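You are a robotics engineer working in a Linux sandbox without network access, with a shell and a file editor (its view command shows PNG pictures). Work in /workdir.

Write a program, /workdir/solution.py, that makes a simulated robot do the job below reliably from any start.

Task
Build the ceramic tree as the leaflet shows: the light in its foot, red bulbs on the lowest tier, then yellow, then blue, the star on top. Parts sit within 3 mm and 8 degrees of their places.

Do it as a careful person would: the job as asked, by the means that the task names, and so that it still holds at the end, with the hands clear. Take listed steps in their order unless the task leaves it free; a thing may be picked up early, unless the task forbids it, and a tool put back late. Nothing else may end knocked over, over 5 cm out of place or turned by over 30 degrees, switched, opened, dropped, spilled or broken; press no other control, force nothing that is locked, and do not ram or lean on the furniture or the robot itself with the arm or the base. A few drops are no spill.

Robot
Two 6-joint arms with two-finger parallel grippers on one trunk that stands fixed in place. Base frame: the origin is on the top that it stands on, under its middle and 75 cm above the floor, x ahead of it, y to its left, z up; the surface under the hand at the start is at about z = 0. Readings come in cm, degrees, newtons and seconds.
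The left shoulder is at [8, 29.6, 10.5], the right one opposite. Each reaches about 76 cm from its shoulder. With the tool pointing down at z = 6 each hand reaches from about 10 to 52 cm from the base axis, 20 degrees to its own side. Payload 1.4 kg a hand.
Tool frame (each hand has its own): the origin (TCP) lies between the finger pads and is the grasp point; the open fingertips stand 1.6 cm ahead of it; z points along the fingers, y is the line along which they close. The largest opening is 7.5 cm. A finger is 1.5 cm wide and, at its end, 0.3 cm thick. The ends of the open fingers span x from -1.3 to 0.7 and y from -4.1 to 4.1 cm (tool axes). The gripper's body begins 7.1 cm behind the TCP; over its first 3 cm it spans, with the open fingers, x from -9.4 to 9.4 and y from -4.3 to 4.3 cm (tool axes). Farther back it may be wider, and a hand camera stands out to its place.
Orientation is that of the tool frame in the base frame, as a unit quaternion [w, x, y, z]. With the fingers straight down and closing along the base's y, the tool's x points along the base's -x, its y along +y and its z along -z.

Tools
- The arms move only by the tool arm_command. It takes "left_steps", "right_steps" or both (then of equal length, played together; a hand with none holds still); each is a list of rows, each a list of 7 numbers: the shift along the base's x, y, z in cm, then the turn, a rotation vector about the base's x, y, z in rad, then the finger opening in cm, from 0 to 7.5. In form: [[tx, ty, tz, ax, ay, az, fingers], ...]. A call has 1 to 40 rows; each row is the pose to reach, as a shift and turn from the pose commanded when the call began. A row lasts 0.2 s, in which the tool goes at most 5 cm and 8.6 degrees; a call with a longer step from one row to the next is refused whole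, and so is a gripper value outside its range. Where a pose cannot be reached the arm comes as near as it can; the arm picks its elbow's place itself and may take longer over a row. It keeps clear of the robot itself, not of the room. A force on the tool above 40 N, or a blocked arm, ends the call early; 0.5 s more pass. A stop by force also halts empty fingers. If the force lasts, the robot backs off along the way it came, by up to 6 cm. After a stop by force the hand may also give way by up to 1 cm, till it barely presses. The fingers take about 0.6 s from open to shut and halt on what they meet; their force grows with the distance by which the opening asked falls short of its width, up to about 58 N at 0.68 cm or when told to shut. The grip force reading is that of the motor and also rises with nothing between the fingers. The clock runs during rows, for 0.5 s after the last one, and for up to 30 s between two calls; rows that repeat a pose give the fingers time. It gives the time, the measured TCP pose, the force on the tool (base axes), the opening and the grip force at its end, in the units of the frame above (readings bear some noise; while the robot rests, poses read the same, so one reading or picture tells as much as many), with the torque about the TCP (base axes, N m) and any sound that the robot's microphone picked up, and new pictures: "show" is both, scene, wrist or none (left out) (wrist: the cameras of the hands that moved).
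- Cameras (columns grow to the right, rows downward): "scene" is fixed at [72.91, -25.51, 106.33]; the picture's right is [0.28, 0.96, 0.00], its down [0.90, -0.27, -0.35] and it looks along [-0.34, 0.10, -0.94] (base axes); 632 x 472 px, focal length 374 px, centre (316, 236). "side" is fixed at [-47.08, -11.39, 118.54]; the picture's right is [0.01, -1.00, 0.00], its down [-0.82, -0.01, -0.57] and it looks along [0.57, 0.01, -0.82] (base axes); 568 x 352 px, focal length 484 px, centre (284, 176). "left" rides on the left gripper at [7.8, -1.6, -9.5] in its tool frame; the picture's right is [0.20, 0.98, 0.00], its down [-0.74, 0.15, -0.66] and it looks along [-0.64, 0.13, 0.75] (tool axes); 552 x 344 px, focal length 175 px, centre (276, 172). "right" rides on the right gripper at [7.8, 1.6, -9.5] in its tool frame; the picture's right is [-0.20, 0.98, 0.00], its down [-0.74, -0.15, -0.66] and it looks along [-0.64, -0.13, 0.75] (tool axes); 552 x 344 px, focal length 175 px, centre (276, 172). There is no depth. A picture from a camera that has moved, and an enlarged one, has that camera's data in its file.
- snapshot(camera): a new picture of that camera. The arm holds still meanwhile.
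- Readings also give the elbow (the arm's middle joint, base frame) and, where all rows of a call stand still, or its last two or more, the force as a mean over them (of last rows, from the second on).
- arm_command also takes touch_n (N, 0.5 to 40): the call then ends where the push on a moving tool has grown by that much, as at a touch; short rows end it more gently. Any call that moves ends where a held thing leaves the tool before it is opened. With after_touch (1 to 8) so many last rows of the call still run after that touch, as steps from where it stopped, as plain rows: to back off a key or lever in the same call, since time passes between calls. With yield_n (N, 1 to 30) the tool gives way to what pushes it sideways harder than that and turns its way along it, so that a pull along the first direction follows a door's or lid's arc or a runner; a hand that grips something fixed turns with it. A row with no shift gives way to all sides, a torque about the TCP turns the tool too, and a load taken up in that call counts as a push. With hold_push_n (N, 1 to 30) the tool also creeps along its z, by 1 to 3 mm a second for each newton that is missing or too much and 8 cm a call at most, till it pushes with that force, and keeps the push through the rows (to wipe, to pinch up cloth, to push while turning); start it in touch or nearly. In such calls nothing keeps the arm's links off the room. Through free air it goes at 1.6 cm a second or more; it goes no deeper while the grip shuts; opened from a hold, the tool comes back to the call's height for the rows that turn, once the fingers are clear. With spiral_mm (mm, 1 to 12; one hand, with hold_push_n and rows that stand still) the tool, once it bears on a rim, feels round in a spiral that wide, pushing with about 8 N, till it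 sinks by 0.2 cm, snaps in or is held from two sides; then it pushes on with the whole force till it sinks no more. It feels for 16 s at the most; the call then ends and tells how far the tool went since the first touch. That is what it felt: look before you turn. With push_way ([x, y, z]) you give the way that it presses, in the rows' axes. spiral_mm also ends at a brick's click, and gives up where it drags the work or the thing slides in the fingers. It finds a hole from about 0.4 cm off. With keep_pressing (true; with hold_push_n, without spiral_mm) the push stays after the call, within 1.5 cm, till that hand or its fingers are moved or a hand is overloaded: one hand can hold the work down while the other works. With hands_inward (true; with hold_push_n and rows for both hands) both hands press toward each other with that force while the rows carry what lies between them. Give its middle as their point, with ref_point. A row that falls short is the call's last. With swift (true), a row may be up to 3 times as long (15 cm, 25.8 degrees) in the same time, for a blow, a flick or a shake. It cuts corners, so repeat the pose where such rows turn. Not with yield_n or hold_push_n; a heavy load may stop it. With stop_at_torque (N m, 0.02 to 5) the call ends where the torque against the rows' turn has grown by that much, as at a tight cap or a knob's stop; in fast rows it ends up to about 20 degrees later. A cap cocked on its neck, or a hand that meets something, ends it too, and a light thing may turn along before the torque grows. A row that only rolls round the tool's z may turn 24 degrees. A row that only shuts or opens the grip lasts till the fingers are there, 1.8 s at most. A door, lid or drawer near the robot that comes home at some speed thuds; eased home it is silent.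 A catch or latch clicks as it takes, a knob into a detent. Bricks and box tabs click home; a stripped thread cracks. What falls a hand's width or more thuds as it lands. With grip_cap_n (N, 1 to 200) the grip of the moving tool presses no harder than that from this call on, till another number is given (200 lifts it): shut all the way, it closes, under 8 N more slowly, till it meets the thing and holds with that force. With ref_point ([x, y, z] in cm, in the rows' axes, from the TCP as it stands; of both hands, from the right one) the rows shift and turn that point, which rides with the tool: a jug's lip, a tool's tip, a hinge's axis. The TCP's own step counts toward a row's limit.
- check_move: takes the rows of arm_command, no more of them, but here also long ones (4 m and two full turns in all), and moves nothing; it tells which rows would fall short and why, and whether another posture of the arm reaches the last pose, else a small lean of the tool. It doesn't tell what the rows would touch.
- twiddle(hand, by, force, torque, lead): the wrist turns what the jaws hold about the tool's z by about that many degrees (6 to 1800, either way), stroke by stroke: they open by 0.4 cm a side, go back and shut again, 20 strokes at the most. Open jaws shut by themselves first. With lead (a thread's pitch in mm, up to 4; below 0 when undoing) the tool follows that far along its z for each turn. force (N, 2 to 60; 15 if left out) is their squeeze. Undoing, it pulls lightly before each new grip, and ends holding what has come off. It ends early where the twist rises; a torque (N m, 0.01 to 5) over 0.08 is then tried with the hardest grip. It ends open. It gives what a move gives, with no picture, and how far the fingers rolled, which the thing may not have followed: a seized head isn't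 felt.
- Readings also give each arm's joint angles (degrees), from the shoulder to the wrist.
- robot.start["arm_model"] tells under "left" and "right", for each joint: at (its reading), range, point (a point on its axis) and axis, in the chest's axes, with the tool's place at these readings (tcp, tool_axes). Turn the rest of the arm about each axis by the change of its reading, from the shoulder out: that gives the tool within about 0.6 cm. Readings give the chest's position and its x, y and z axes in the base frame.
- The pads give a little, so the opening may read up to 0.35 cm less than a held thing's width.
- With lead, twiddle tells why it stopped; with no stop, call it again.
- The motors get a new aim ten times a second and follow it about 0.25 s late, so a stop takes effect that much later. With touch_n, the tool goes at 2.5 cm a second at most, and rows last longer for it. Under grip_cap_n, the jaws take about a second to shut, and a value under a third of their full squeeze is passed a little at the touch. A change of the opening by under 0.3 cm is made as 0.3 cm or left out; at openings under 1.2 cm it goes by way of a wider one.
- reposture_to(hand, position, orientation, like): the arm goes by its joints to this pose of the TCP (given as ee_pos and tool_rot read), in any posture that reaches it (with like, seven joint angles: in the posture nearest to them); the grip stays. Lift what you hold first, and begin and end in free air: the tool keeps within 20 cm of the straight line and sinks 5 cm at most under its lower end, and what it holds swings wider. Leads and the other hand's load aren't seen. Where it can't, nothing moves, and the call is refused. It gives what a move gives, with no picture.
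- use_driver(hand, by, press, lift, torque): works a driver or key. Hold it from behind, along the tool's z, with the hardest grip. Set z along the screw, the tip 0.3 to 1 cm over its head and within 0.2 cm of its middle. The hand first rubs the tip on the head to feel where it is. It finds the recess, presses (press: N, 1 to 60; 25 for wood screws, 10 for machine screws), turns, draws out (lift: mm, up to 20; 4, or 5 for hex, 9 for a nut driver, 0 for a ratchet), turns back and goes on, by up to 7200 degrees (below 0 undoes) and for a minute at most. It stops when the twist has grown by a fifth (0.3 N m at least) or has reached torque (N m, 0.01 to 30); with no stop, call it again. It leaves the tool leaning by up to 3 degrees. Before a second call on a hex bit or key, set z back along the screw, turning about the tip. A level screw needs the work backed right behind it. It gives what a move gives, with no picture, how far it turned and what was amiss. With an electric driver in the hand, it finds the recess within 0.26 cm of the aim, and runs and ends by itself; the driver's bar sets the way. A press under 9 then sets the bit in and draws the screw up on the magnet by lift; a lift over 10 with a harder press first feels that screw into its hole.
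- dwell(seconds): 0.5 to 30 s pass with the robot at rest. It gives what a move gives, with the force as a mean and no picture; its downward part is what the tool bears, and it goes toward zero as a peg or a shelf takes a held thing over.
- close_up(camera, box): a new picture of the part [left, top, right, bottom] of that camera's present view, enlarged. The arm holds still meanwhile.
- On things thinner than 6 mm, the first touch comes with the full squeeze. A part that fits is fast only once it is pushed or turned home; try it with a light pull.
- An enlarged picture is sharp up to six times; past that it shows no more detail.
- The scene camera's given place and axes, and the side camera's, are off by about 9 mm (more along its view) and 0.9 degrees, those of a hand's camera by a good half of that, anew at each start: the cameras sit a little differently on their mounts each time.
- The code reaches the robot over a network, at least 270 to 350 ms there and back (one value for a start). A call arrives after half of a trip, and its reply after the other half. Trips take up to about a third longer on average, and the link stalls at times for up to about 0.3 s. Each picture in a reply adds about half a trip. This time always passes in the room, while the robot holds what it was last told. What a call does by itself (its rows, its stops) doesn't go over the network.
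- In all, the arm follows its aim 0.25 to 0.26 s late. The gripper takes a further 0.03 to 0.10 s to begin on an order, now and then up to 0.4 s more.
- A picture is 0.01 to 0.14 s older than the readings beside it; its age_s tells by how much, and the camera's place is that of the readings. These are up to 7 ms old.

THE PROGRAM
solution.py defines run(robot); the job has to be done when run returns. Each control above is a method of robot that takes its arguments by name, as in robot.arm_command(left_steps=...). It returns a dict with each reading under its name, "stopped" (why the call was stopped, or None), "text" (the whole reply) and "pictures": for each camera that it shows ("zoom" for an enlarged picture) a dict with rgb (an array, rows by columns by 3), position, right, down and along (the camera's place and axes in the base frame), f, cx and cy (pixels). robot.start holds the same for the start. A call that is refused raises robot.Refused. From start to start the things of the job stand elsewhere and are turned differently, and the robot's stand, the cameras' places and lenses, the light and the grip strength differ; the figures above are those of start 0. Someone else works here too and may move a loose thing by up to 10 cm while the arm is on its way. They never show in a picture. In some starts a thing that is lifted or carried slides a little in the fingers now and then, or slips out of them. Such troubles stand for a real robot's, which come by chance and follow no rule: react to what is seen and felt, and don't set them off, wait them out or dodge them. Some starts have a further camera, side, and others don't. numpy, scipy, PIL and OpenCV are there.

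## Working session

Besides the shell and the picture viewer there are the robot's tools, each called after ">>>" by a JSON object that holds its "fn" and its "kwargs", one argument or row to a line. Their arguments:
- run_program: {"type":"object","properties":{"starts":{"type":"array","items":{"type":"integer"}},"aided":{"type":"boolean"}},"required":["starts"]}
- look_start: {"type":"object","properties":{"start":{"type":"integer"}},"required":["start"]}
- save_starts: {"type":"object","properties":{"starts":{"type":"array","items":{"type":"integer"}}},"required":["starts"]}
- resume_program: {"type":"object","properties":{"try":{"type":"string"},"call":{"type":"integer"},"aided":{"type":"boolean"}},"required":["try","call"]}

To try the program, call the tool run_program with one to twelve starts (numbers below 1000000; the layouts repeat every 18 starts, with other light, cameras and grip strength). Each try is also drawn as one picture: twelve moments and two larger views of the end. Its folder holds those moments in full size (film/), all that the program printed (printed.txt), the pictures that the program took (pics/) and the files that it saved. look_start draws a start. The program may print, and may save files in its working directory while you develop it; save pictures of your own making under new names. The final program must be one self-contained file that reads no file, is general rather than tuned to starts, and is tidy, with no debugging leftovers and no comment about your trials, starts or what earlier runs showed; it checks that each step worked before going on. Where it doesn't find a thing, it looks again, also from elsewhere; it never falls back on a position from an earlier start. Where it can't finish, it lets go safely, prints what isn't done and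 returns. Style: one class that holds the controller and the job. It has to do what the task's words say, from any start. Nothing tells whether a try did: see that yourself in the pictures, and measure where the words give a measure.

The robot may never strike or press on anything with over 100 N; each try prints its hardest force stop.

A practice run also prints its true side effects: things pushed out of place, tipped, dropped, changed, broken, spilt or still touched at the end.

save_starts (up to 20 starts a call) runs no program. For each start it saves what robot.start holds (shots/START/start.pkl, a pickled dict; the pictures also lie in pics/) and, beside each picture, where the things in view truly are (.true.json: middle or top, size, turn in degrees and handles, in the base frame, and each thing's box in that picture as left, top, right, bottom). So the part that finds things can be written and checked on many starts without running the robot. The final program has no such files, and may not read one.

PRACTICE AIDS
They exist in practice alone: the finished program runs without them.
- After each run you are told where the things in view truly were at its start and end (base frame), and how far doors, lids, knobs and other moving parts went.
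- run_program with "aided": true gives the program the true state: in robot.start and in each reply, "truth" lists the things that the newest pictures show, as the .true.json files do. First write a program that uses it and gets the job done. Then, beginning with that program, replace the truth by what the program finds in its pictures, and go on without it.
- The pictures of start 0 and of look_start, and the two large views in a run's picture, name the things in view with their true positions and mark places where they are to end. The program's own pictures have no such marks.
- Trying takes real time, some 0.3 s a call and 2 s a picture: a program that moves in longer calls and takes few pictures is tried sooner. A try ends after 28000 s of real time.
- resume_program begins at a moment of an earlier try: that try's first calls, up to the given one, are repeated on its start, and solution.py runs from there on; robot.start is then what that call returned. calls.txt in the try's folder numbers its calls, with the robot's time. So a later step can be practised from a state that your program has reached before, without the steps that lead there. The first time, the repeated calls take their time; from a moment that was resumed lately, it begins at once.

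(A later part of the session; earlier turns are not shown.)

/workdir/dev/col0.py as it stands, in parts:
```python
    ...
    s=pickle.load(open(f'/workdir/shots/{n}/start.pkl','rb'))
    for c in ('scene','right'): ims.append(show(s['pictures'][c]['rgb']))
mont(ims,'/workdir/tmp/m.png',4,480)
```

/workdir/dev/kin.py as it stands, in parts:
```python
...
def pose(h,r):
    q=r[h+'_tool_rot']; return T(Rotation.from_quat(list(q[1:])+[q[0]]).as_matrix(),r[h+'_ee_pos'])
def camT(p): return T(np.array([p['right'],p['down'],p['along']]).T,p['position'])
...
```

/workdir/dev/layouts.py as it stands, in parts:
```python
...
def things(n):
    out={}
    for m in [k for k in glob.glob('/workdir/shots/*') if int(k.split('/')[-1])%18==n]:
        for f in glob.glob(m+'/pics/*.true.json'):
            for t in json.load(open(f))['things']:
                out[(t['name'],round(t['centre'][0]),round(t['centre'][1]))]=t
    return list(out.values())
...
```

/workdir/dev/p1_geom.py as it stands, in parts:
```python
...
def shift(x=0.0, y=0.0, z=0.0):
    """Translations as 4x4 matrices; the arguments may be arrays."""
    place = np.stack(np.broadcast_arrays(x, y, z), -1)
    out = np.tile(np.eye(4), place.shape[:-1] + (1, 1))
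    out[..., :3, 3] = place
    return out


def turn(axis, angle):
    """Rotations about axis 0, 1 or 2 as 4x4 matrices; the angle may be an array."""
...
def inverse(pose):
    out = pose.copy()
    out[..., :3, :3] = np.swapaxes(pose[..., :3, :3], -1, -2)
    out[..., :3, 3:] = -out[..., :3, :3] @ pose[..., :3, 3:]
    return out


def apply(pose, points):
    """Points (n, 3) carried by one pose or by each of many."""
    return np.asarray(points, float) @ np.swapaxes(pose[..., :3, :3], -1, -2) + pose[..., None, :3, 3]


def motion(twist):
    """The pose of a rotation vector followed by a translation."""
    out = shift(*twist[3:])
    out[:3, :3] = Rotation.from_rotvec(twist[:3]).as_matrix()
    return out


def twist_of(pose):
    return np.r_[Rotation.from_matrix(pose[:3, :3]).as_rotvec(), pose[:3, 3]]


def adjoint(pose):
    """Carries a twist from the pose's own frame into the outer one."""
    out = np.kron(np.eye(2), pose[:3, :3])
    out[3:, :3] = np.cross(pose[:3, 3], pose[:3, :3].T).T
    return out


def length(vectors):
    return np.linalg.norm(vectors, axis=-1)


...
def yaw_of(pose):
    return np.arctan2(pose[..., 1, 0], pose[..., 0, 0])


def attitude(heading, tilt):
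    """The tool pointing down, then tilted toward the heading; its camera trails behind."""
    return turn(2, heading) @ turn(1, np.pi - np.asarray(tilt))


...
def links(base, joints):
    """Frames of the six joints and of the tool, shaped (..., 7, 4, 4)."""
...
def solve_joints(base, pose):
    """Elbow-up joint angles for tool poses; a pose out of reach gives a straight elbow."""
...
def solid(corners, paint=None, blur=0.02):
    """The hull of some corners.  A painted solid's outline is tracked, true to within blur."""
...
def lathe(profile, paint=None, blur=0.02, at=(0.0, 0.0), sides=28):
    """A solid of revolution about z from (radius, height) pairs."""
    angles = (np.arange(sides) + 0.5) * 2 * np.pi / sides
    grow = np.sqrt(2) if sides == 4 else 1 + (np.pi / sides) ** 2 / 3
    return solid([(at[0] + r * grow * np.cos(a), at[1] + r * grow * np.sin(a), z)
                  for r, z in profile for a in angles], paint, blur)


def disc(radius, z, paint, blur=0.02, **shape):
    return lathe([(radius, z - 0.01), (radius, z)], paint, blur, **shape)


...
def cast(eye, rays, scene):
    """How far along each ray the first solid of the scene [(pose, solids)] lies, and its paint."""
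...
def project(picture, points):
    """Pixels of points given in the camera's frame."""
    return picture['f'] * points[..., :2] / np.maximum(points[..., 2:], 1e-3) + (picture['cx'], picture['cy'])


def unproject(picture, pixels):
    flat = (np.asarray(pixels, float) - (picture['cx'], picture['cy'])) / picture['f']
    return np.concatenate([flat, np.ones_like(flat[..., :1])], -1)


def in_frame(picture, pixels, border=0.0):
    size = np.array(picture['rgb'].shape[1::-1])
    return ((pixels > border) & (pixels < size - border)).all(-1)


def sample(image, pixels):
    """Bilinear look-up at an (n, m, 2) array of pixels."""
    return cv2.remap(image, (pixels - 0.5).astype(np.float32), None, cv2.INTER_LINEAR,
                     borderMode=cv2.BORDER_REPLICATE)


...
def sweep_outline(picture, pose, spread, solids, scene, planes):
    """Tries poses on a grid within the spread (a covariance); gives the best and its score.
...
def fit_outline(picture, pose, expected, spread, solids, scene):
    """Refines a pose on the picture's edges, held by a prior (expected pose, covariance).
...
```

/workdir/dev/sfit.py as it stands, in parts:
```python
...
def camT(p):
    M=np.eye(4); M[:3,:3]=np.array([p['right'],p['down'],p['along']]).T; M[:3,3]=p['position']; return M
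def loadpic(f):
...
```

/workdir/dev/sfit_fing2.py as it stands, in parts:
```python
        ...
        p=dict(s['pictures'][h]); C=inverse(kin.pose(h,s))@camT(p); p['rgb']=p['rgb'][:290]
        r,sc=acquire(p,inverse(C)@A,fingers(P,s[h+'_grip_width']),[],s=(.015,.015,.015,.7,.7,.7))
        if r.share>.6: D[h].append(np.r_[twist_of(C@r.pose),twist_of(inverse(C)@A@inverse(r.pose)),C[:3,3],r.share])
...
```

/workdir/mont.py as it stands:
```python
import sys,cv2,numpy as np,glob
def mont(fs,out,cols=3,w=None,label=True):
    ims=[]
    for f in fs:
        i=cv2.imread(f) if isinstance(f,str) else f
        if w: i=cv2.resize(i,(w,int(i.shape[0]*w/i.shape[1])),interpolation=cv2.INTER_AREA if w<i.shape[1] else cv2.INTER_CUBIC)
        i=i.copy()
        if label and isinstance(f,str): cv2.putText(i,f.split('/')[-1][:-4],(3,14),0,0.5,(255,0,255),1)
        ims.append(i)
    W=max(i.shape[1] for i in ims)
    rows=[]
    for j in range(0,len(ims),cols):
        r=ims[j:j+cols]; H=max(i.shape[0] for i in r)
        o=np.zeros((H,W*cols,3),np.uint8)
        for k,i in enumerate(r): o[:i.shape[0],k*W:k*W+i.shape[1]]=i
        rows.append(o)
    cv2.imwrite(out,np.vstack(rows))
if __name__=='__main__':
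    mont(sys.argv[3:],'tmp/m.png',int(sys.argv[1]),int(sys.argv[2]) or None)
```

View /workdir/tmp/m.png

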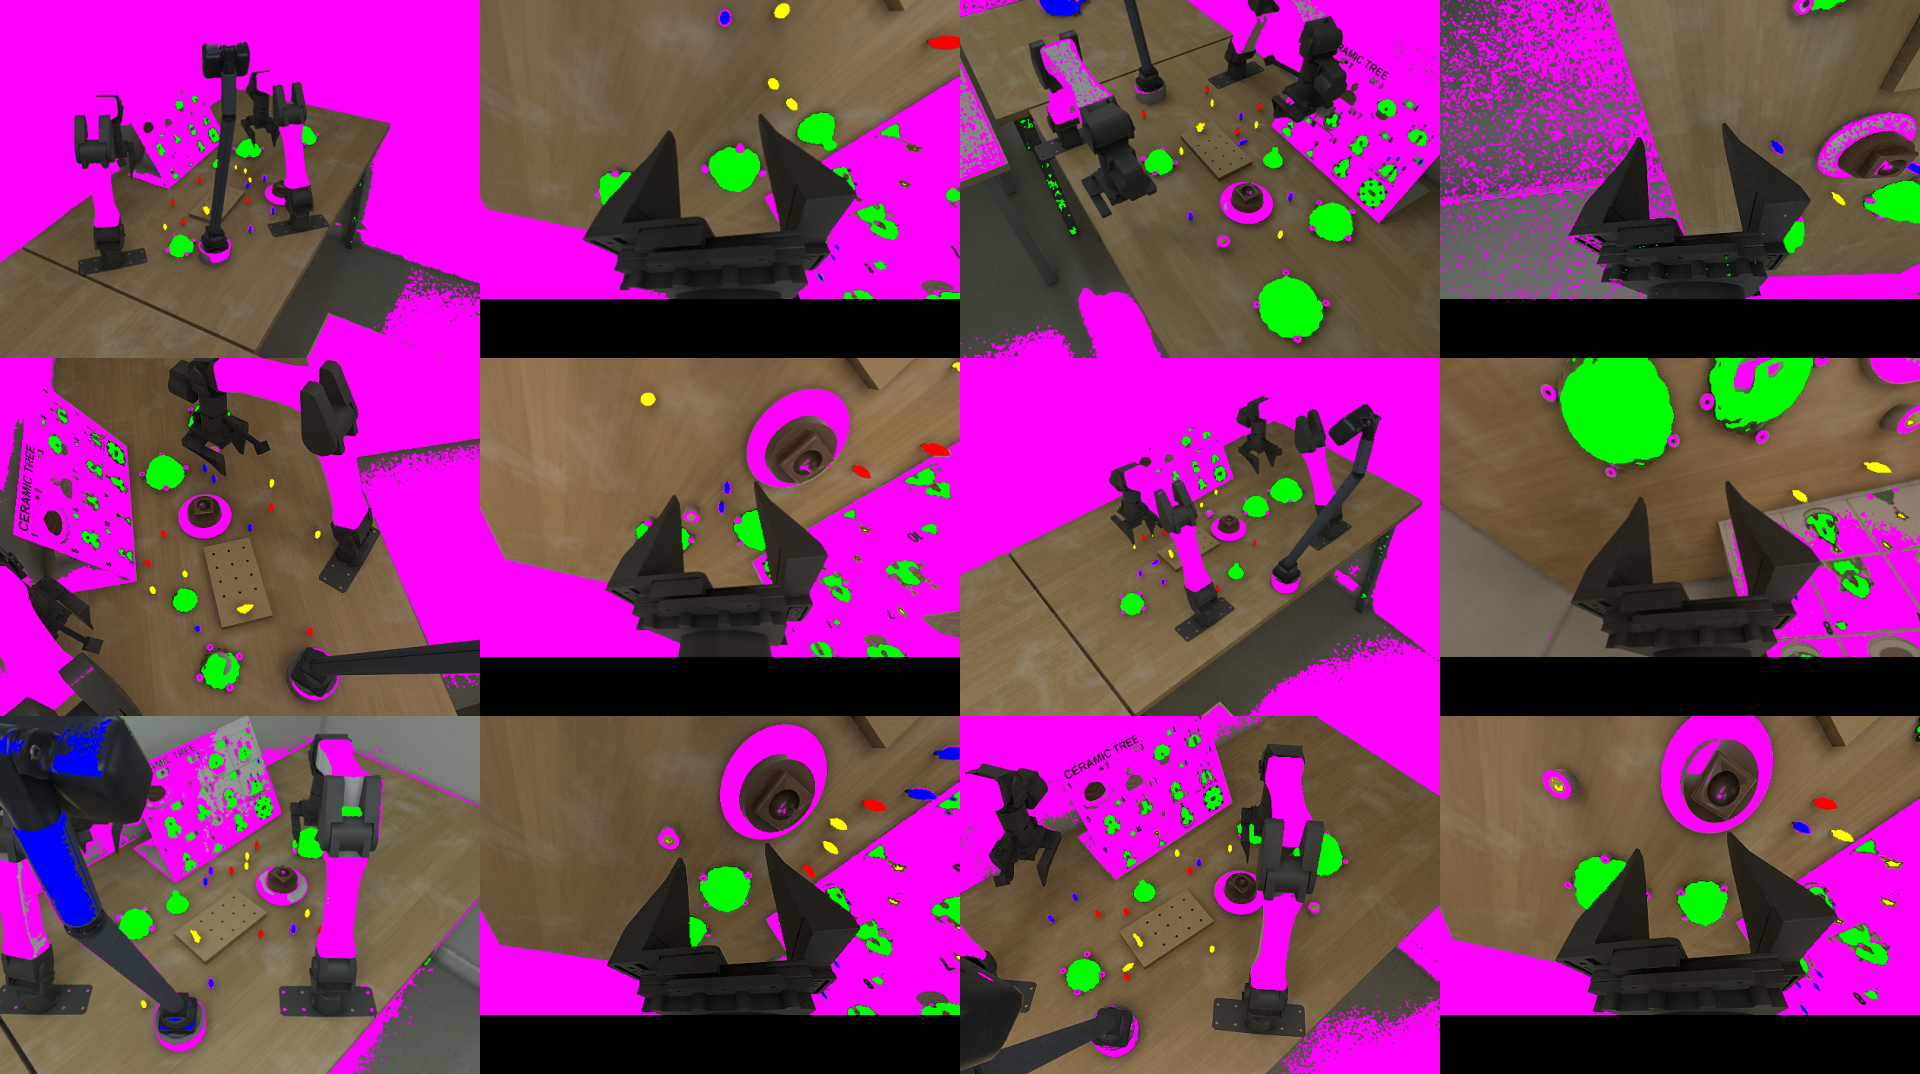

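```bash
cd /workdir && cat > dev/p2_things.py <<'E'


def colour_masks(rgb):
    """Where each of the parts' colours shows."""
    red, green, blue = cv2.split(cv2.GaussianBlur(rgb.astype(np.float32), (0, 0), 0.7))
    return {'green': (green > 1.06 * red + 2) & (green > blue),
            'white': (blue > 0.78 * red) & (blue > 100) & (red > 0.95 * green),
            'yellow': (blue < 0.45 * green) & (green > 0.62 * red) & (red > 80),
            'red': (red > 1.75 * green) & (red > 75),
            'blue': (blue > 1.25 * red + 4) & (blue > 1.1 * green + 4)}


def white_balance(rgb):
    """Gains that give the table's wood its usual colour."""
    pixels = rgb.reshape(-1, 3)[::7].astype(float)
    wood = pixels[(pixels[:, 0] > 1.12 * pixels[:, 1]) & (pixels[:, 0] > 1.5 * pixels[:, 2]) & (pixels[:, 0] > 80)]
    return (190, 158, 111) / np.median(wood, 0) if len(wood) > 500 else np.ones(3)


def blobs(mask):
    """The convex outlines of a mask's patches, largest first."""
    closed = cv2.morphologyEx(mask.astype(np.uint8), cv2.MORPH_CLOSE, np.ones((3, 3)))
    _, labels, stats, _ = cv2.connectedComponentsWithStats(closed)
    for label in 1 + np.argsort(-stats[1:, 4])[:40]:
        left, top, width, height, area = stats[label]
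        if area >= 14:
            inside = np.argwhere(labels[top:top + height, left:left + width] == label)[:, ::-1] + (left, top)
            yield hull_of((hull_of(inside)[:, None] + [(0, 0.5), (1, 0.5), (0.5, 0), (0.5, 1)]).reshape(-1, 2))


def hull_of(pixels):
    return cv2.convexHull(np.float32(pixels))[:, 0]


def middle_of(hull):
    moments = cv2.moments(hull)
    return np.float32([moments['m10'], moments['m01']]) / max(moments['m00'], 1e-9)


def likeness(first, second):
    """The overlap of two convex outlines laid middle on middle, from 0 to 1."""
    common = cv2.intersectConvexConvex(first - middle_of(first), second - middle_of(second))[0]
    return common / (cv2.contourArea(first) + cv2.contourArea(second) - common)


# ---------------------------------------------------------------- the things

SPIGOT, SOCKET_TOP, PEG, BOARD_TOP, WALL = 1.6, 1.89, 1.07, 1.7, 21.0
QUARTER = np.pi / 2
TURNS = np.arange(24) * np.pi / 12
LYING = shift(z=0.6) @ turn(1, QUARTER) @ shift(z=-1.8)


def model(solids, colour=None, **traits):
    """A kind of thing.  Traits of a part: the height of the fingertips on it (grip), its width
    and the force there, how deep it goes into its seat, and the turn after which its grip repeats."""
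    corners = np.vstack([piece.corners for piece in solids])
    tinted = [piece.corners for piece in solids if piece.paint in (colour, 'crease')]
    traits = {'period': 0, 'seats': {}, 'rests': shift()[None], **traits}
    return SimpleNamespace(solids=solids, colour=colour, tinted=np.vstack(tinted) if colour else None,
                           height=corners[:, 2].max(), radius=length(corners[:, :2]).max(), **traits)


def spigot(half, foot):
    top = foot + SPIGOT
    return [lathe([(half, foot), (half, top - 0.22), (half - 0.22, top)], 'crease', 0.05, sides=4),
            disc(half + 0.04, top - 0.24, 'crease', 0.05, sides=4)]


def tier(profile, half, ring, phase, bulb_kind, next_kind):
    top = profile[-1][1]
    places = ring * np.c_[np.cos(phase + TURNS[::6]), np.sin(phase + TURNS[::6])]
    solids = [lathe([(profile[0][0] - 0.35, 0)] + profile, 'green', 0.1)] + spigot(half, top)
    for at in places:
        solids += [lathe([(0.78, 0.1), (0.78, SOCKET_TOP - 0.14)], at=at, sides=12),
                   lathe([(0.78, SOCKET_TOP - 0.14), (0.64, SOCKET_TOP)], 'white', at=at),
                   disc(0.275, SOCKET_TOP - 0.09, 'dark', at=at)]
    return model(solids, 'green', grip=top + 0.3, width=2 * half, force=40, depth=SPIGOT, period=QUARTER,
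                 rests=turn(2, TURNS[:6]),
                 seats={bulb_kind: shift(*places.T, SOCKET_TOP - PEG), next_kind: shift(z=[top])})


def peg(colour):
    return lathe([(0.146, 0), (0.231, 0.16), (0.231, PEG)], colour)


def bulb(colour):
    return model([peg(colour), lathe([(0.6, PEG), (0.6, 2.27), (0.47, 2.87), (0.08, 3.7)], colour)], colour,
                 grip=PEG + 0.25, width=1.2, force=20, depth=PEG,
                 rests=np.concatenate([shift()[None], turn(2, TURNS) @ LYING]))


def star():
    solids = [peg('yellow'), lathe([(0.52, 0.95), (0.52, 2.5)], 'yellow')]
    for angle in np.arange(5) * 72 * DEG:
        kite = [(r * np.sin(angle + side), 2.95 + r * np.cos(angle + side))
                for r, side in ((0, 0), (1.98, 0), (0.94, -36 * DEG), (0.94, 36 * DEG))]
        solids.append(solid([(x, y, z) for x, z in kite for y in (-0.36, 0.36)], 'yellow', 0.03))
    return model(solids, 'yellow', grip=2.65, width=0.72, force=20, depth=1.0, period=np.pi,
                 rests=shift(z=BOARD_TOP - 1.0) @ turn(2, TURNS[:12]))


def board():
    """The peg board; the star's hole is its origin."""
    holes = np.array([(0, 0)] + list(itertools.product(4.6 + 3.7 * np.arange(4), (-3.7, 0, 3.7))))
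    return model([box((-2.6, 18.3), (-5.7, 5.7), (0, BOARD_TOP))]
                 + [disc(0.29, BOARD_TOP + 0.01, 'dark', 0.03, at=at) for at in holes], holes=holes)


def leaflet():
    """The leaning sheet with its green drawings, and the wall behind it."""
    sheet = turn(1, 32 * DEG)
    drawings = np.array([(-5.2, 22.5, 2.1), (-15.1, 21.2, 2.0), (15.1, 13.0, 2.3), (5.0, 12.4, 2.0), (-5.1, 11.8, 2.2),
                         (-15.1, 11.2, 2.0), (15.1, 2.8, 1.9), (-5.1, 4.2, 2.2), (-15.2, 4.5, 3.3)])
    face = apply(sheet, list(itertools.product([0], (-21, 21), (0, 29.7))))
    solids = [solid(np.vstack([face, [(17, -21, 0), (17, 21, 0)]])), box((WALL, 60), (-200, 200), (0, 200))]
    solids += [solid(apply(sheet @ shift(-0.05, y, z) @ turn(1, QUARTER), disc(r, 0, None).corners), 'green', 0.3)
               for y, z, r in drawings]
    return model(solids, marks=[apply(sheet, np.c_[np.zeros(9), drawings[:, :2]] + (0, aside, 0))
                                for aside in (0, -4.3, 4.3)])


MODELS = {
    'foot': model([lathe([(6.6, 0), (6.6, 1.21)]), lathe([(6.6, 1.21), (4.28, 2.21)], 'white'),
                   lathe([(4.28, 2.21), (3.89, 4.0)], 'dark'), disc(3.87, 4.01, 'crease', 0.05),
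                   disc(1.57, 5.61, 'crease', 0.05)] + spigot(2.28, 4.0), 'white',
                  grip=4.3, width=4.56, force=50, depth=0, period=QUARTER,
                  seats={'light': shift(z=[3.0]), 'large tier': shift(z=[4.0])}),
    'light': model([lathe([(1.5, 0), (1.5, 2.08)], 'crease', 0.05), disc(1.5, 2.09, 'white'),
                    lathe([(0.79, 2.08), (0.58, 2.34), (0.15, 2.6)], 'yellow', 0.05)], 'white',
                   grip=1.1, width=3.0, force=25, depth=2.6),
    'large tier': tier([(6.81, 0.36), (4.36, 4.4)], 1.79, 7.16, QUARTER / 2, 'red bulb', 'medium tier'),
    'medium tier': tier([(5.41, 0.21), (4.68, 1.8), (3.37, 4.0)], 1.38, 5.75, 0, 'yellow bulb', 'small tier'),
    'small tier': tier([(4.1, 0.17), (3.52, 1.8), (2.49, 3.6)], 1.02, 4.455, QUARTER / 2, 'blue bulb', 'tip'),
    'tip': model([lathe([(2.63, 0), (2.88, 0.6), (2.29, 1.8), (1.2, 3.5)], 'green', 0.1),
                  lathe([(0.89, 3.5), (0.89, 5.0), (0.79, 5.1)], 'crease'), disc(0.29, 5.01, 'dark')], 'green',
                 grip=3.95, width=1.78, force=30, depth=SPIGOT, seats={'star': shift(z=[4.1])}),
    'red bulb': bulb('red'), 'yellow bulb': bulb('yellow'), 'blue bulb': bulb('blue'),
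    'star': star(), 'board': board(), 'leaflet': leaflet()}

# The leaflet's steps: which kind of part goes onto which.
STEPS = [(guest, host) for host in MODELS for guest in MODELS[host].seats]


# ---------------------------------------------------------------- the robot's shape

# A finger by stations along it: z, x of its front and back edge, thickness.
FINGER = np.array([(1.21, 0.74, -0.28, 0.28), (1.0, 0.72, -0.55, 0.32), (-0.05, 0.7, -1.7, 0.53),
                   (-1.44, 0.74, -2.84, 0.76), (-5.4, 0.73, -6.04, 2.42)])
PINCH = np.array([0.15, 0.0, 0.8])
GRIPPER = [box((-9.4, 0.8), (-4.6, 4.6), (-8.5, -5.4)), rod((-4.4, 0, -9), (-4.4, 0, -19), 3.6)]
LIMBS = [[lathe([(5.0, 0), (5.0, 14)], sides=8)], [rod((0, 0, 0), (0, 0, UPPER_ARM), 4.2)],
         [rod((0, 0, 0), (4, 0, FOREARM_RISE), 4.2), rod((4, 0, FOREARM_RISE), (FOREARM, 0, FOREARM_RISE), 3.8)],
         [rod((0, 0, 0), (WRIST, 0, 0), 4.5)]]
STAND = [lathe([(4.8, 0), (4.8, 5.5)], sides=12), rod((0, 0, 5), (-19, 0, 59), 2.8),
         rod((-16, -4, 68), (-16, 4, 68), 7.0)] + [box((2.4, 9.6), (y - 10, y + 10), (0, 0.6)) for y in (-30, 30)]


def fingers(opening):
    return [solid([(x, side * (opening / 2 + y), z) for z, front, back, thickness in stations
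                   for x in (front, back) for y in (0.028 - 0.043 * z, thickness)], 'dark', blur)
            for side in (-1, 1) for stations, blur in ((FINGER[:4], 0.02), (FINGER[3:], 0.05))]


def hand_balls(opening, lens):
    """Balls (x, y, z, radius) that cover the hand, the bulky parts with some room to spare."""
    finger = [(0.6, 1.07, 0.14), (-0.2, 1.07, 0.14), (0.55, 0.55, 0.2), (-0.85, 0.5, 0.2), (0.45, -0.05, 0.27),
              (-1.45, -0.1, 0.27), (0.35, -1.44, 0.4), (-1.05, -1.44, 0.4), (-2.45, -1.44, 0.4), (0.1, -3.0, 0.8),
              (-1.7, -3.2, 0.8), (-3.5, -3.2, 0.8), (-0.2, -4.8, 1.2), (-2.6, -4.8, 1.2), (-5.0, -4.9, 1.2)]
    return np.array([(x, side * (opening / 2 + r), z, r) for x, z, r in finger for side in (-1, 1)]
                    + [(x, y, -7.0, 2.1) for x in (-7.9, -4.4, -0.7) for y in (-3.2, 0, 3.2)]
                    + [(-4.4, 0, z, 4.6) for z in (-10.5, -14, -18)]
                    + [(*(lens + (0.4, 0, -0.5)), 2.1), (4.0, lens[1] / 2, -10.5, 1.8)])


def limb_balls(frames):
    """Centres of balls of 5.5 cm radius along the upper arm, the forearm and the wrist."""
    return np.concatenate([apply(frames[:, 1], np.outer((12, 19, UPPER_ARM), Z)),
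                           apply(frames[:, 2], [(x, 0, FOREARM_RISE) for x in (4, 11, 18, FOREARM)]),
                           frames[:, None, 4, :3, 3]], 1)


def part_balls(part):
    """Balls that fill a part, in its own frame."""
    radius = min(part.radius, 1.2)
    reach = part.radius - radius
    rings = [(r * np.cos(a), r * np.sin(a), radius, radius)
             for r, angles in ((reach, TURNS[::2]), (reach / 2, TURNS[::4])) if r > 0.5 for a in angles]
    return np.array(rings + [(0, 0, z, radius) for z in (radius, part.height - radius)])


def gaps(centres, radii, pose, solids, horizon):
    """For each row of balls the least gap to some solids, up to the horizon."""
    local = apply(inverse(pose), centres)
    least = np.full(local.shape[:-1], float(horizon))
    for piece in solids:
        rough = length(local - piece.centre) - piece.radius - radii
        near = rough < least
        if near.any():
            exact = (local[near] @ piece.planes[:, :3].T + piece.planes[:, 3]).max(1)
            least[near] = np.minimum(least, np.where(near, 0, np.inf) + np.inf * 0 if False else least)[near]
            least[near] = np.minimum(least[near], np.maximum(rough[near], exact - np.broadcast_to(radii, near.shape)[near]))
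    return least.min(-1)


def grasp(part, tilt):
    """The tool's pose on an upright part, tilted about the line along which it closes."""
    corners = np.array([(x, 0, z) for z, *edges, _ in FINGER[:3] for x in edges]) - PINCH
    below = (corners @ np.stack([np.sin(tilt), 0 * tilt, np.cos(tilt)])).max(0)
    return shift(z=part.grip + below) @ attitude(0, tilt) @ shift(*-PINCH)
E
python3 - <<'E'
s=open('/workdir/dev/p2_things.py').read()
s=s.replace("            least[near] = np.minimum(least, np.where(near, 0, np.inf) + np.inf * 0 if False else least)[near]\n","")
s=s.replace("""            exact = (local[near] @ piece.planes[:, :3].T + piece.planes[:, 3]).max(1)
            least[near] = np.minimum(least[near], np.maximum(rough[near], exact - np.broadcast_to(radii, near.shape)[near]))
""","""            exact = (local[near] @ piece.planes[:, :3].T + piece.planes[:, 3]).max(1) - radii[near.nonzero()[-1]]
            least[near] = np.minimum(least[near], np.maximum(rough[near], exact))
""")
open('/workdir/dev/p2_things.py','w').write(s)
E
cat > dev/p3_filter.py <<'E'


# ---------------------------------------------------------------- the builder

SLOTS = 56
TILTS = np.arange(-90, 91, 7.5) * DEG
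JOINT_OFFSET = np.array([1.2, 1.5, 1.5, 3.0, 1.5, 3.0]) * DEG
JOINT_PLAY = 0.12 * DEG


def spread_of(tilt, yaw, across, along):
    """The covariance of a twist from deviations in degrees and cm, about and along x, y and z."""
    return np.diag([tilt * DEG, tilt * DEG, yaw * DEG, across, across, along]) ** 2


def picture_pose(picture):
    pose = shift(*picture['position'])
    pose[:3, :3] = Rotation.from_matrix(np.c_[picture['right'], picture['down'], picture['along']]).as_matrix()
    return pose


def reading_pose(reply, name):
    pose = shift(*reply[name + '_ee_pos'])
    pose[:3, :3] = Rotation.from_quat(np.roll(reply[name + '_tool_rot'], -1)).as_matrix()
    return pose


class TreeBuilder:
    """Keeps an estimate of the scene, steers the arms by it and does the job.

    A step that goes wrong raises RuntimeError; the job then recovers and plans anew.
    """

    def __init__(self, robot):
        self.robot = robot
        self.spread = np.zeros((6 * SLOTS, 6 * SLOTS))
        self.arms, self.cameras, self.things = [], [], []
        self.places = [(6.0, -30.0), (6.0, 30.0)]
        for name, side in (('left', 1), ('right', -1)):
            self.add_arm(name, side)
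        for name, picture in robot.start['pictures'].items():
            arm = next((arm for arm in self.arms if arm.name == name), None)
            given = inverse(reading_pose(robot.start, name)) @ picture_pose(picture) if arm else picture_pose(picture)
            camera = self.add(self.cameras, given, spread_of(0.4, 0.4, 0.4, 0.8) * (1 if arm else 3.5), arm,
                              name=name, given=given, picture=picture, gains=white_balance(picture['rgb']))
            if arm:
                arm.camera = camera

    # ------------------------------------------------------------ the estimate

    def add(self, group, pose, spread, parent=None, **traits):
        """Takes a body into the filter; its pose is told in its parent's frame."""
        taken = {body.slot + k for body in self.arms + self.cameras + self.things for k in range(body.own.shape[1])}
        slot = min(set(range(6 * SLOTS)) - taken)
        body = SimpleNamespace(slot=slot, pose=pose, parent=parent, own=np.eye(6, len(spread)), **traits)
        self.spread[self.span(body)] = self.spread[:, self.span(body)] = 0
        self.loosen(body, spread)
        group.append(body)
        return body

    def add_arm(self, name, side):
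        base = np.array([6.0, 30.0 * side, 0.0])
        reading = solve_joints(base, reading_pose(self.robot.start, name))
        arm = self.add(self.arms, None, np.diag(np.r_[JOINT_OFFSET, [JOINT_PLAY] * 6] ** 2), name=name, base=base,
                       errors=np.zeros(12), reading=reading, command=reading.copy(), held=None, rest=reading,
                       opening=self.robot.start[name + '_grip_width'])
        self.read(arm, self.robot.start)

    def add_thing(self, kind, pose, spread):
        return self.add(self.things, pose, spread, kind=kind, model=MODELS[kind], solids=MODELS[kind].solids,
                        seat=None, sightings=0, failures=0)

    def forget(self, thing):
        for guest in self.guests(thing):
            self.forget(guest)
        self.things.remove(thing)

    def guests(self, host):
        return [thing for thing in self.things if thing.parent is host]

    def root(self, thing):
        """The thing at the bottom of a stack."""
        return self.root(thing.parent) if thing.parent in self.things else thing

    def one(self, kind):
        """The best known thing of a kind, or None."""
        return max((thing for thing in self.things if thing.kind == kind), default=None,
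                   key=lambda thing: (thing.seat is not None, len(self.guests(thing)), thing.sightings))

    @staticmethod
    def span(body):
        return slice(body.slot, body.slot + body.own.shape[1])

    def world(self, body):
        return np.eye(4) if body is None else self.world(body.parent) @ body.pose

    def rates(self, body):
        """How a body's pose, in its own frame, depends on the filter's errors."""
        if body is None:
            return np.zeros((6, 6 * SLOTS))
        rates = adjoint(inverse(body.pose)) @ self.rates(body.parent)
        rates[:, self.span(body)] += body.own
        return rates

    def relation(self, frame, body):
        """A body's pose in another's frame, with its rates and its covariance."""
        pose = inverse(self.world(frame)) @ self.world(body)
        rates = self.rates(body) - adjoint(inverse(pose)) @ self.rates(frame)
        return pose, rates, rates @ self.spread @ rates.T

    def loosen(self, body, spread):
        self.spread[self.span(body), self.span(body)] += spread

    def nudge(self, body, twist):
        """Moves a body's estimate; its errors turn along with its frame."""
        step = motion(twist)
        body.pose = body.pose @ step
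        back = np.kron(np.eye(2), step[:3, :3].T)
        self.spread[self.span(body)] = back @ self.spread[self.span(body)]
        self.spread[:, self.span(body)] = self.spread[:, self.span(body)] @ back.T

    def absorb(self, rates, spread, change, information):
        """The Kalman step, from the change that a picture has made to one relative pose."""
        cross = self.spread @ rates.T
        step = cross @ np.linalg.solve(spread, change)
        self.spread -= cross @ np.linalg.solve(np.eye(6) + information @ spread, information) @ cross.T
        self.spread = (self.spread + self.spread.T) / 2
        for arm in self.arms:
            arm.errors += step[self.span(arm)]
            self.refresh(arm)
        for body in self.cameras + self.things:
            self.nudge(body, step[self.span(body)])

    def rehome(self, thing, parent, pose, kept, spread):
        """Hands a thing over to a new parent at a new pose; the kept projection of its error stays."""
        rates = kept @ self.relation(parent, thing)[1]
        self.spread[self.span(thing)] = rates @ self.spread
        self.spread[:, self.span(thing)] = self.spread @ rates.T
        thing.parent, thing.pose = parent, pose
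        self.loosen(thing, spread)

    def refresh(self, arm):
        arm.joints = arm.reading + arm.errors[:6] + arm.errors[6:]
        arm.frames = links(arm.base, arm.joints)
        arm.pose = arm.frames[6]
        axes = np.array([sign * frame[:3, axis] for frame, (axis, sign) in zip(arm.frames, JOINT_AXES)])
        arm.own = np.tile(adjoint(inverse(arm.pose)) @ np.c_[axes, np.cross(arm.frames[:6, :3, 3], axes)].T, 2)

    def track(self, arm, pose):
        """Takes in a reading of the tool; the farther a joint has moved, the less its error is known."""
        reading = solve_joints(arm.base, pose)
        moved = abs(reading - arm.reading)
        kept = np.r_[np.ones(6), np.exp(-(moved + 0.2 * moved.max()) / (4 * DEG))]
        self.spread[self.span(arm)] *= kept[:, None]
        self.spread[:, self.span(arm)] *= kept
        self.loosen(arm, np.diag(np.r_[[moved.max() * (0.06 * DEG) ** 2] * 6, (1 - kept[6:] ** 2) * JOINT_PLAY ** 2]))
        arm.reading, arm.errors = reading, arm.errors * kept
        self.refresh(arm)

    def read(self, arm, reply):
        self.track(arm, reading_pose(reply, arm.name))
        arm.width = reply[arm.name + '_grip_width']
        arm.solids = fingers(max(arm.width, 0.0)) + GRIPPER
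E
cat > dev/p4_vision.py <<'E'

    # ------------------------------------------------------------ seeing

    def scene(self, frame=None, without=()):
        """All that may hide something, as (pose, solids) in a body's frame."""
        back = inverse(self.world(frame))
        scene = [(self.world(body), body.solids) for body in self.things + self.arms if body not in without]
        scene += [pair for arm in self.arms for pair in zip(arm.frames, LIMBS)] + [(np.eye(4), STAND)]
        return [(back @ pose, solids) for pose, solids in scene]

    def shoot(self, camera, centre=None, zoom=1.0):
        """A new picture, enlarged about a pixel of the camera's whole view."""
        size = np.array(camera.picture['rgb'].shape[1::-1])
        if zoom > 1.1:
            half = size / zoom / 2
            centre = np.clip(centre, half, size - half)
            corners = [int(value) for value in np.r_[centre - half, centre + half].round()]
            picture = self.robot.close_up(camera=camera.name, box=corners)['pictures']['zoom']
        else:
            picture = self.robot.snapshot(camera=camera.name)['pictures'][camera.name]
        if camera.parent:
            self.track(camera.parent, picture_pose(picture) @ inverse(camera.given))
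        return SimpleNamespace(camera=camera, picture=picture, planes={})

    def in_sight(self, view, points, border=0.0, without=()):
        """Which points of the world show in a picture, at least border cm from its edge."""
        local = apply(inverse(self.world(view.camera)), points)
        room = border * view.picture['f'] / np.maximum(local[:, 2:], 1.0)
        free = cast(np.zeros(3), local, self.scene(view.camera, without))[0] > length(local)
        return free & (local[:, 2] > 1) & in_frame(view.picture, project(view.picture, local), room)

    def sights(self, view, body):
        """What a fit of a body needs: its expected pose with rates and covariance, its solids and the scene."""
        expected, rates, spread = self.relation(view.camera, body)
        distance = length(expected[:3, 3])
        ray = expected[:3, 3] @ expected[:3, :3] / distance
        spread = spread + spread_of(0.25, 0.25, 0.012, 0.012)
        spread[3:, 3:] += (0.003 * distance) ** 2 * np.outer(ray, ray)
        sharp = view.picture['f'] / distance > 9
        solids = [piece for piece in body.solids if sharp or piece.paint != 'crease']
        return SimpleNamespace(expected=expected, rates=rates, spread=spread, solids=solids, sharp=sharp,
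                               scene=self.scene(view.camera, [body]))

    def settle(self, view, body, sights, pose):
        """Fits a body from a pose near the true one and lets the filter learn from it.

        True where the picture bears it out, False where it doesn't, None where too little shows.
        """
        fit = fit_outline(view.picture, pose, sights.expected, sights.spread, sights.solids, sights.scene)
        if fit is None:
            return None
        change = twist_of(inverse(sights.expected) @ fit.pose)
        if fit.share < 0.62 or change @ np.linalg.solve(sights.spread, change) > 40:
            return False
        self.absorb(sights.rates, sights.spread, change, fit.information)
        return True

    def locate(self, view, body):
        """Looks for a known body within its uncertainty; the answer is that of settle."""
        sights = self.sights(view, body)
        spread, turns = sights.spread, [0.0]
        if spread[2, 2] > (9 * DEG) ** 2:
            turns = np.arange(-45, 45, 11.25) * DEG
            turns = turns[turns ** 2 < 7 * spread[2, 2]]
            spread = spread - np.outer(spread[2], spread[2]) * (1 - (4 * DEG) ** 2 / spread[2, 2]) / spread[2, 2]
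        tries = [(*sweep_outline(view.picture, sights.expected @ turn(2, angle), spread, sights.solids,
                                 sights.scene, view.planes), angle) for angle in turns]
        pose, _, angle = max(tries, key=lambda found: found[1] - 0.01 * abs(found[2]))
        if angle:
            self.nudge(self.root(body), angle * np.eye(6)[2])
            sights = self.sights(view, body)
        found = self.settle(view, body, sights, pose)
        if angle and not found:
            self.nudge(self.root(body), -angle * np.eye(6)[2])
        return found

    def follow_up(self, view, thing):
        """Locates a thing that matters now, allowing that it may have been shifted or have slid."""
        found, root = self.locate(view, thing), self.root(thing)
        if found is False:
            before = self.spread.copy()
            self.loosen(root, spread_of(8, 4, 0.3, 0.3) if root.parent else self.resting_spread(root, 0.6))
            found = self.locate(view, thing)
            if not found:
                self.spread = before
        return found

    def study(self, view, targets=()):
        """Updates all that a picture shows, big things first; tells whether the targets were found."""
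        found, back = [], inverse(self.world(view.camera))
        for thing in sorted(self.things, key=lambda thing: (thing not in targets, -thing.model.radius)):
            if thing in targets:
                found.append(self.follow_up(view, thing))
                thing.sightings += bool(found[-1])
            elif thing in self.things and thing.kind != 'leaflet':
                self.review(view, thing, apply(back @ self.world(thing), [Z * thing.model.height / 2])[0])
        self.discover(view)
        return all(found)

    def review(self, view, thing, middle):
        """Updates a bystander, or drops it where it plainly isn't any more."""
        scale = view.picture['f'] / max(middle[2], 1.0)
        if middle[2] < 3 or scale < 3 or not in_frame(view.picture, project(view.picture, middle), -scale * thing.model.radius):
            return
        doubt = np.sqrt(np.trace(self.relation(view.camera, thing)[2][3:, 3:]))
        if doubt > 1.0 + thing.model.radius:
            return
        found = self.locate(view, thing)
        thing.sightings += bool(found)
        if found is False and thing.parent is None and not self.guests(thing) and scale > 5:
            axis = apply(self.world(thing), np.outer((0.2, 0.6, 1.0), Z) * thing.model.height)
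            if self.in_sight(view, axis, thing.model.radius + doubt, [thing]).all():
                self.forget(thing)

    @staticmethod
    def resting_spread(thing, across):
        """The doubt about a thing that rests somewhere, free to have moved across the table."""
        upright, leaning = thing.pose[2, 2] > 0.9, thing.pose[2, 3] > 0.3
        yaw = 0.1 if upright and not thing.model.period else 12
        tilt = 5 if leaning else 0.15 if thing.model.radius > 1 else 1
        carry = adjoint(inverse(thing.pose) @ shift(*thing.pose[:3, 3]))
        return carry @ spread_of(tilt, yaw, across, 0.12 if leaning else 0.02) @ carry.T

    def on_table(self, points, margin=0.0):
        """Which points lie before the wall and within an arm's length."""
        near = np.min([length(points[:, :2] - arm.base[:2]) for arm in self.arms], 0) < 85
        sheet = self.one('leaflet')
        if sheet is None:
            return near
        depth = apply(inverse(sheet.pose), points)[:, 0]
        return near & (depth < WALL - margin) & (depth > WALL - TABLE_DEPTH + margin)

    def discover(self, view):
        """Takes the coloured patches that nothing known accounts for as new things."""
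        masks = colour_masks(view.picture['rgb'] * view.camera.gains)
        if self.one('leaflet') is None:
            self.find_leaflet(view, masks)
        for colour, mask in masks.items():
            hulls = [hull for hull in blobs(mask) if in_frame(view.picture, hull, 2).all()]
            for hull in hulls:
                eye = self.world(view.camera)
                pixels = (hull[::1 + len(hull) // 8] * 2 + middle_of(hull)) / 3
                rays = unproject(view.picture, pixels) @ eye[:3, :3].T
                if (rays[:, 2] > -0.15 * length(rays)).any():
                    continue
                ground = eye[:3, 3] - rays * eye[2, 3] / rays[:, 2:]
                if not self.on_table(ground).any():
                    continue
                depth, paint = cast(eye[:3, 3], rays, self.scene(without=[self.one('board')]))
                if np.mean(depth < length(ground - eye[:3, 3])) < 0.3:
                    self.recognise(view, colour, hull)
        if self.one('board') is None and self.one('star'):
            self.find_board(view, self.one('star'))

    def guesses(self, view, colour, hull):
        """The kinds and poses whose outline is most like a patch, as (likeness, kind, pose)."""
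        eye, board = self.world(view.camera), self.one('board')
        ray = eye[:3, :3] @ unproject(view.picture, middle_of(hull))
        guesses = []
        for kind, part in MODELS.items():
            for rest in part.rests if part.colour == colour else ():
                middle = apply(rest, part.tinted).mean(0)
                pose = shift(*(eye[:3, 3] + ray * (middle[2] - eye[2, 3]) / ray[2] - middle)) @ rest
                if board and kind != 'star' and gaps(pose[None, :3, 3], np.zeros(1), board.pose, board.solids[:1], 1) <= 0.01:
                    rise = BOARD_TOP - (PEG if part.depth == PEG and rest[2, 2] > 0.9 else 0)
                    pose = shift(*(ray * rise / ray[2])) @ pose
                shadow = hull_of(project(view.picture, apply(inverse(eye) @ pose, part.tinted)))
                offset = unproject(view.picture, middle_of(shadow)) @ eye[:3, :3].T
                height = pose[2, 3] - rest[2, 3] + middle[2] - eye[2, 3]
                pose = shift(*(ray / ray[2] - offset / offset[2]) * height) @ pose
                guesses.append((likeness(hull, shadow), kind, pose))
        guesses.sort(key=lambda guess: -guess[0])
        return [guess for guess in guesses[:6] if guess[0] > max(0.5, guesses[0][0] - 0.15)]

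    def recognise(self, view, colour, hull):
        back, scene, best = inverse(self.world(view.camera)), self.scene(view.camera), None
        for overlap, kind, pose in self.guesses(view, colour, hull):
            probe = SimpleNamespace(pose=pose, model=MODELS[kind])
            solids = [piece for piece in probe.model.solids if piece.paint != 'crease']
            found, score = sweep_outline(view.picture, back @ pose, self.resting_spread(probe, 0.2), solids, scene,
                                         view.planes)
            score += overlap + 0.05 * pose[2, 2]
            if best is None or score > best[0]:
                best = score, kind, probe, found
        if best is None or len(self.things) > SLOTS - 10:
            return
        _, kind, probe, found = best
        for other in self.things:
            doubt = np.sqrt(np.trace(self.relation(view.camera, other)[2][3:, 3:])) if other.kind == kind else -np.inf
            if length(self.world(other)[:3, 3] - probe.pose[:3, 3]) < 1.0 + 2 * doubt:
                return
        thing = self.add_thing(kind, probe.pose, self.resting_spread(probe, 4.0))
        sights = self.sights(view, thing)
        sights.solids = [piece for piece in sights.solids if piece.paint != 'crease']
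        if not self.settle(view, thing, sights, found):
            return self.forget(thing)
        self.places.append(thing.pose[:2, 3])
        if kind == 'foot':
            self.loosen(thing, spread_of(0, 30, 0, 0))
            self.locate(view, thing)

    def find_leaflet(self, view, masks):
        """Tries each green patch as each of the leaflet's drawings, with the sheet turned every way."""
        eye, marks = self.world(view.camera), MODELS['leaflet'].marks
        rays = [eye[:3, :3] @ unproject(view.picture, middle_of(hull)) for hull in blobs(masks['green'])]
        poses = [shift(*(eye[:3, 3] + ray * (mark[2] - eye[2, 3]) / ray[2])) @ turn(2, np.arange(-120, 120, 3) * DEG)
                 @ shift(*-mark) for ray in rays if ray[2] < -0.1 for mark in marks[0]]
        if not poses:
            return
        poses = np.concatenate(poses)
        green, paper, other_paper = (
            sample(cv2.blur(masks[colour].astype(np.float32), (5, 5)) * np.pad(np.ones(np.subtract(masks[colour].shape, 2), np.float32), 1),
                   project(view.picture, apply(inverse(eye) @ poses, points)))
            for colour, points in zip(('green', 'white', 'white'), marks))
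        score = (np.sqrt(green) * (paper + other_paper) / 2).sum(1)
        if score.max() > 3.0:
            sheet = self.add_thing('leaflet', poses[score.argmax()], spread_of(1.5, 3, 1.5, 0.7))
            self.locate(view, sheet)
            self.things[:] = [thing for thing in self.things if thing is sheet or self.root(thing).parent]

    def find_board(self, view, star):
        """Seeks the pattern of holes that lies around the star."""
        board, best = MODELS['board'], (0.3, None)
        if star.parent or star.pose[2, 2] < 0.9:
            return
        back, scene = inverse(self.world(view.camera)), self.scene(view.camera)
        for angle in np.arange(-1, 2) * 10 * DEG:
            for side in (-QUARTER, QUARTER):
                pose = shift(*star.pose[:2, 3]) @ turn(2, yaw_of(star.pose) + side + angle)
                found, score = sweep_outline(view.picture, back @ pose, spread_of(0.1, 3, 0.2, 0.05), board.solids,
                                             scene, view.planes)
                if score > best[0]:
                    best = score, found, pose
        if best[1] is not None:
            thing = self.add_thing('board', best[2], spread_of(0.1, 8, 3, 0.05))
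            if not self.settle(view, thing, self.sights(view, thing), best[1]):
                return self.forget(thing)
            for other in [other for other in self.things if other.kind.endswith('bulb') and other.parent is None]:
                if gaps(other.pose[None, :3, 3], np.zeros(1), thing.pose, board.solids[:1], 2) < 1:
                    self.forget(other)

    def survey(self):
        """Goes over the table with the fixed cameras, tile by tile; gives the views."""
        views = []
        for camera in [camera for camera in self.cameras if camera.parent is None]:
            local = apply(inverse(camera.pose), GROUND[self.on_table(GROUND)])
            pixels = project(camera.picture, local)
            left = in_frame(camera.picture, pixels, 2) & (local[:, 2] > 0)
            zoom = np.clip(9 * np.median(local[:, 2]) / camera.picture['f'], 1.2, 4)
            half = np.array(camera.picture['rgb'].shape[1::-1]) / zoom / 2
            covers = (abs(pixels[:, None] - pixels) < 0.8 * half).all(-1)
            while left.sum() > 8:
                best = covers[:, left].sum(1).argmax()
                left &= ~covers[best]
                views.append(self.shoot(camera, pixels[best], zoom))
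                self.study(views[-1])
        return views

    def look(self, arm, targets, points=None, margin=1.0):
        """Studies a picture of the hand's camera, enlarged to hold some points (or the whole view)."""
        camera, centre, zoom = arm.camera, None, 1.0
        if points is not None:
            local = apply(inverse(self.world(camera)), points)
            pixels = project(camera.picture, local)
            room = margin * camera.picture['f'] / np.maximum(local[:, 2:], 3)
            low, high = (pixels - room).min(0), (pixels + room).max(0)
            centre, zoom = (low + high) / 2, min(4.0, *(camera.picture['rgb'].shape[1::-1] / (high - low)))
        return self.study(self.shoot(camera, centre, zoom), targets)
E
sed -i 's/^SPIGOT, SOCKET_TOP, PEG, BOARD_TOP, WALL = 1.6, 1.89, 1.07, 1.7, 21.0/SPIGOT, SOCKET_TOP, PEG, BOARD_TOP = 1.6, 1.89, 1.07, 1.7\nWALL, TABLE_DEPTH = 21.0, 80.0/' dev/p2_things.py
sed -i 's/^JOINT_PLAY = 0.12 \* DEG/JOINT_PLAY = 0.12 * DEG\nGROUND = np.array([(x, y, 1.0) for x in range(-8, 86, 4) for y in range(-72, 73, 4)])/' dev/p3_filter.py
cat > dev/build.sh <<'E'
#!/bin/bash
cd /workdir/dev && cat p[1-9]_*.py > tree.py && python3 -m py_compile tree.py
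E
chmod +x dev/build.sh; dev/build.sh
cat > dev/t_start.py <<'E'
import sys; sys.path.insert(0,'/workdir/dev'); sys.path.insert(0,'/workdir')
from tree import *
import pickle,glob,time
from layouts import things
from mont import mont
np.set_printoptions(precision=2,suppress=True,linewidth=170)
ims=[]
for n in [int(a) for a in sys.argv[1:]]:
    s=pickle.load(open(f'/workdir/shots/{n}/start.pkl','rb'))
    B=TreeBuilder(SimpleNamespace(start=s)); t0=time.time(); out=[]
    for c in B.cameras:
        if c.parent is None:
            v=SimpleNamespace(camera=c,picture=c.picture,planes={})
            B.find_leaflet(v,colour_masks(c.picture['rgb']*c.gains))
            L=B.one('leaflet')
            out.append((c.name,None if L is None else (L.pose[:3,3].round(1).tolist(),round(yaw_of(L.pose)/DEG))))
            if L: B.forget(L)
    print(n,n%18,out,'%.1f'%(time.time()-t0))
E
export OMP_NUM_THREADS=1 OPENBLAS_NUM_THREADS=1; timeout 500 python3 dev/t_start.py $(seq 0 24) 41 59 1000 1001 1002 50003 50004 50005 777777
```

```text
0 0 [('scene', ([52.3, -8.8, -0.1], 44)), ('side', ([54.6, -6.6, 0.1], 45))] 0.1
1 1 [('scene', ([52.7, -7.4, -0.0], 48)), ('side', ([52.3, -7.6, 0.0], 46))] 0.1
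2 2 [('scene', ([55.8, -9.6, 0.0], 44)), ('side', ([55.6, -5.9, 0.0], 42))] 0.1
3 3 [('scene', ([57.5, -7.0, 0.1], 45)), ('side', ([53.0, -7.0, 0.0], 46))] 0.1
4 4 [('scene', ([47.3, -8.1, 0.0], 45)), ('side', ([50.5, -7.2, 0.0], 45))] 0.1
5 5 [('scene', ([50.1, 23.9, 0.1], 92)), ('side', None)] 0.1
6 6 [('scene', ([57.2, 25.2, -0.0], 89)), ('side', ([55.0, 22.2, -0.0], 90))] 0.1
7 7 [('scene', ([58.2, -10.1, 0.0], 46)), ('side', ([56.5, -10.3, 0.1], 45))] 0.1
8 8 [('scene', ([53.3, -10.1, 0.0], 44)), ('side', ([55.4, -5.6, -0.0], 41))] 0.1
9 9 [('scene', ([52.2, -7.7, -0.1], 45)), ('side', ([54.7, -7.4, -0.0], 45))] 0.1
10 10 [('scene', ([56.7, -2.7, 0.2], 2)), ('side', ([52.6, -3.5, -0.0], 0))] 0.1
11 11 [('scene', ([50.5, -1.7, 0.1], 45)), ('side', ([49.8, -3.2, -0.0], 45))] 0.1
12 12 [('scene', ([55.9, -2.3, 0.1], 1)), ('side', ([53.6, -3.7, -0.0], 0))] 0.1
13 13 [('scene', ([56.7, -14.1, 0.0], 0)), ('side', ([54.6, -5.1, -0.0], 7))] 0.1
14 14 [('scene', ([52.5, -7.2, -0.1], 46)), ('side', ([53.3, -7.3, 0.0], 47))] 0.1
15 15 [('scene', ([60.7, -6.2, -0.0], 44)), ('side', ([52.0, -7.3, 0.0], 45))] 0.1
16 16 [('scene', ([55.1, -10.3, 0.0], 45)), ('side', ([54.8, -9.4, -0.0], 47))] 0.1
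17 17 [('scene', ([54.1, -11.7, 0.1], 44)), ('side', ([54.8, -9.5, -0.0], 45))] 0.1
18 0 [('scene', ([52.6, -7.0, 0.0], 45)), ('side', ([53.5, -10.0, 0.0], 45))] 0.1
19 1 [('scene', ([52.8, -7.4, -0.0], 46)), ('side', ([52.2, -6.2, 0.0], 46))] 0.1
20 2 [('scene', ([54.5, -8.1, 0.0], 45)), ('side', ([48.5, -9.2, 0.0], 45))] 0.1
21 3 [('scene', ([52.9, -5.5, 0.0], 47)), ('side', ([54.8, -5.9, 0.0], 46))] 0.1
22 4 [('scene', ([55.1, -9.3, 0.0], 44)), ('side', ([53.8, -9.3, -0.0], 45))] 0.1
23 5 [('scene', ([49.9, 24.6, -0.1], 91)), ('side', ([51.6, 22.8, -0.0], 90))] 0.1
24 6 [('scene', ([47.0, 27.5, 0.0], -81)), ('side', ([55.6, 21.6, -0.1], 92))] 0.1
41 5 [('scene', ([54.0, 24.8, -0.1], 90)), ('side', None)] 0.1
59 5 [('scene', ([51.0, 23.6, -0.0], 91)), ('side', None)] 0.1
1000 10 [('scene', ([52.6, -3.5, -0.0], 0)), ('side', ([52.6, -2.3, -0.0], 0))] 0.1
1001 11 [('scene', ([48.6, -2.5, -0.0], 45)), ('side', ([50.7, -3.6, 0.0], 44))] 0.1
1002 12 [('scene', ([63.8, 21.3, 0.0], -75)), ('side', ([51.7, -3.7, 0.1], 1))] 0.1
50003 17 [('scene', ([54.7, -9.0, -0.0], 46)), ('side', ([54.9, -10.6, -0.0], 45))] 0.1
50004 0 [('scene', ([53.2, -6.5, 0.0], 45)), ('side', ([54.9, -9.1, -0.0], 44))] 0.1
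50005 1 [('scene', ([53.1, -8.2, -0.1], 47)), ('side', ([54.4, -6.0, 0.0], 46))] 0.1
777777 15 [('scene', ([55.1, -9.6, 0.1], 44)), ('side', ([53.9, -8.8, 0.0], 45))] 0.1
```

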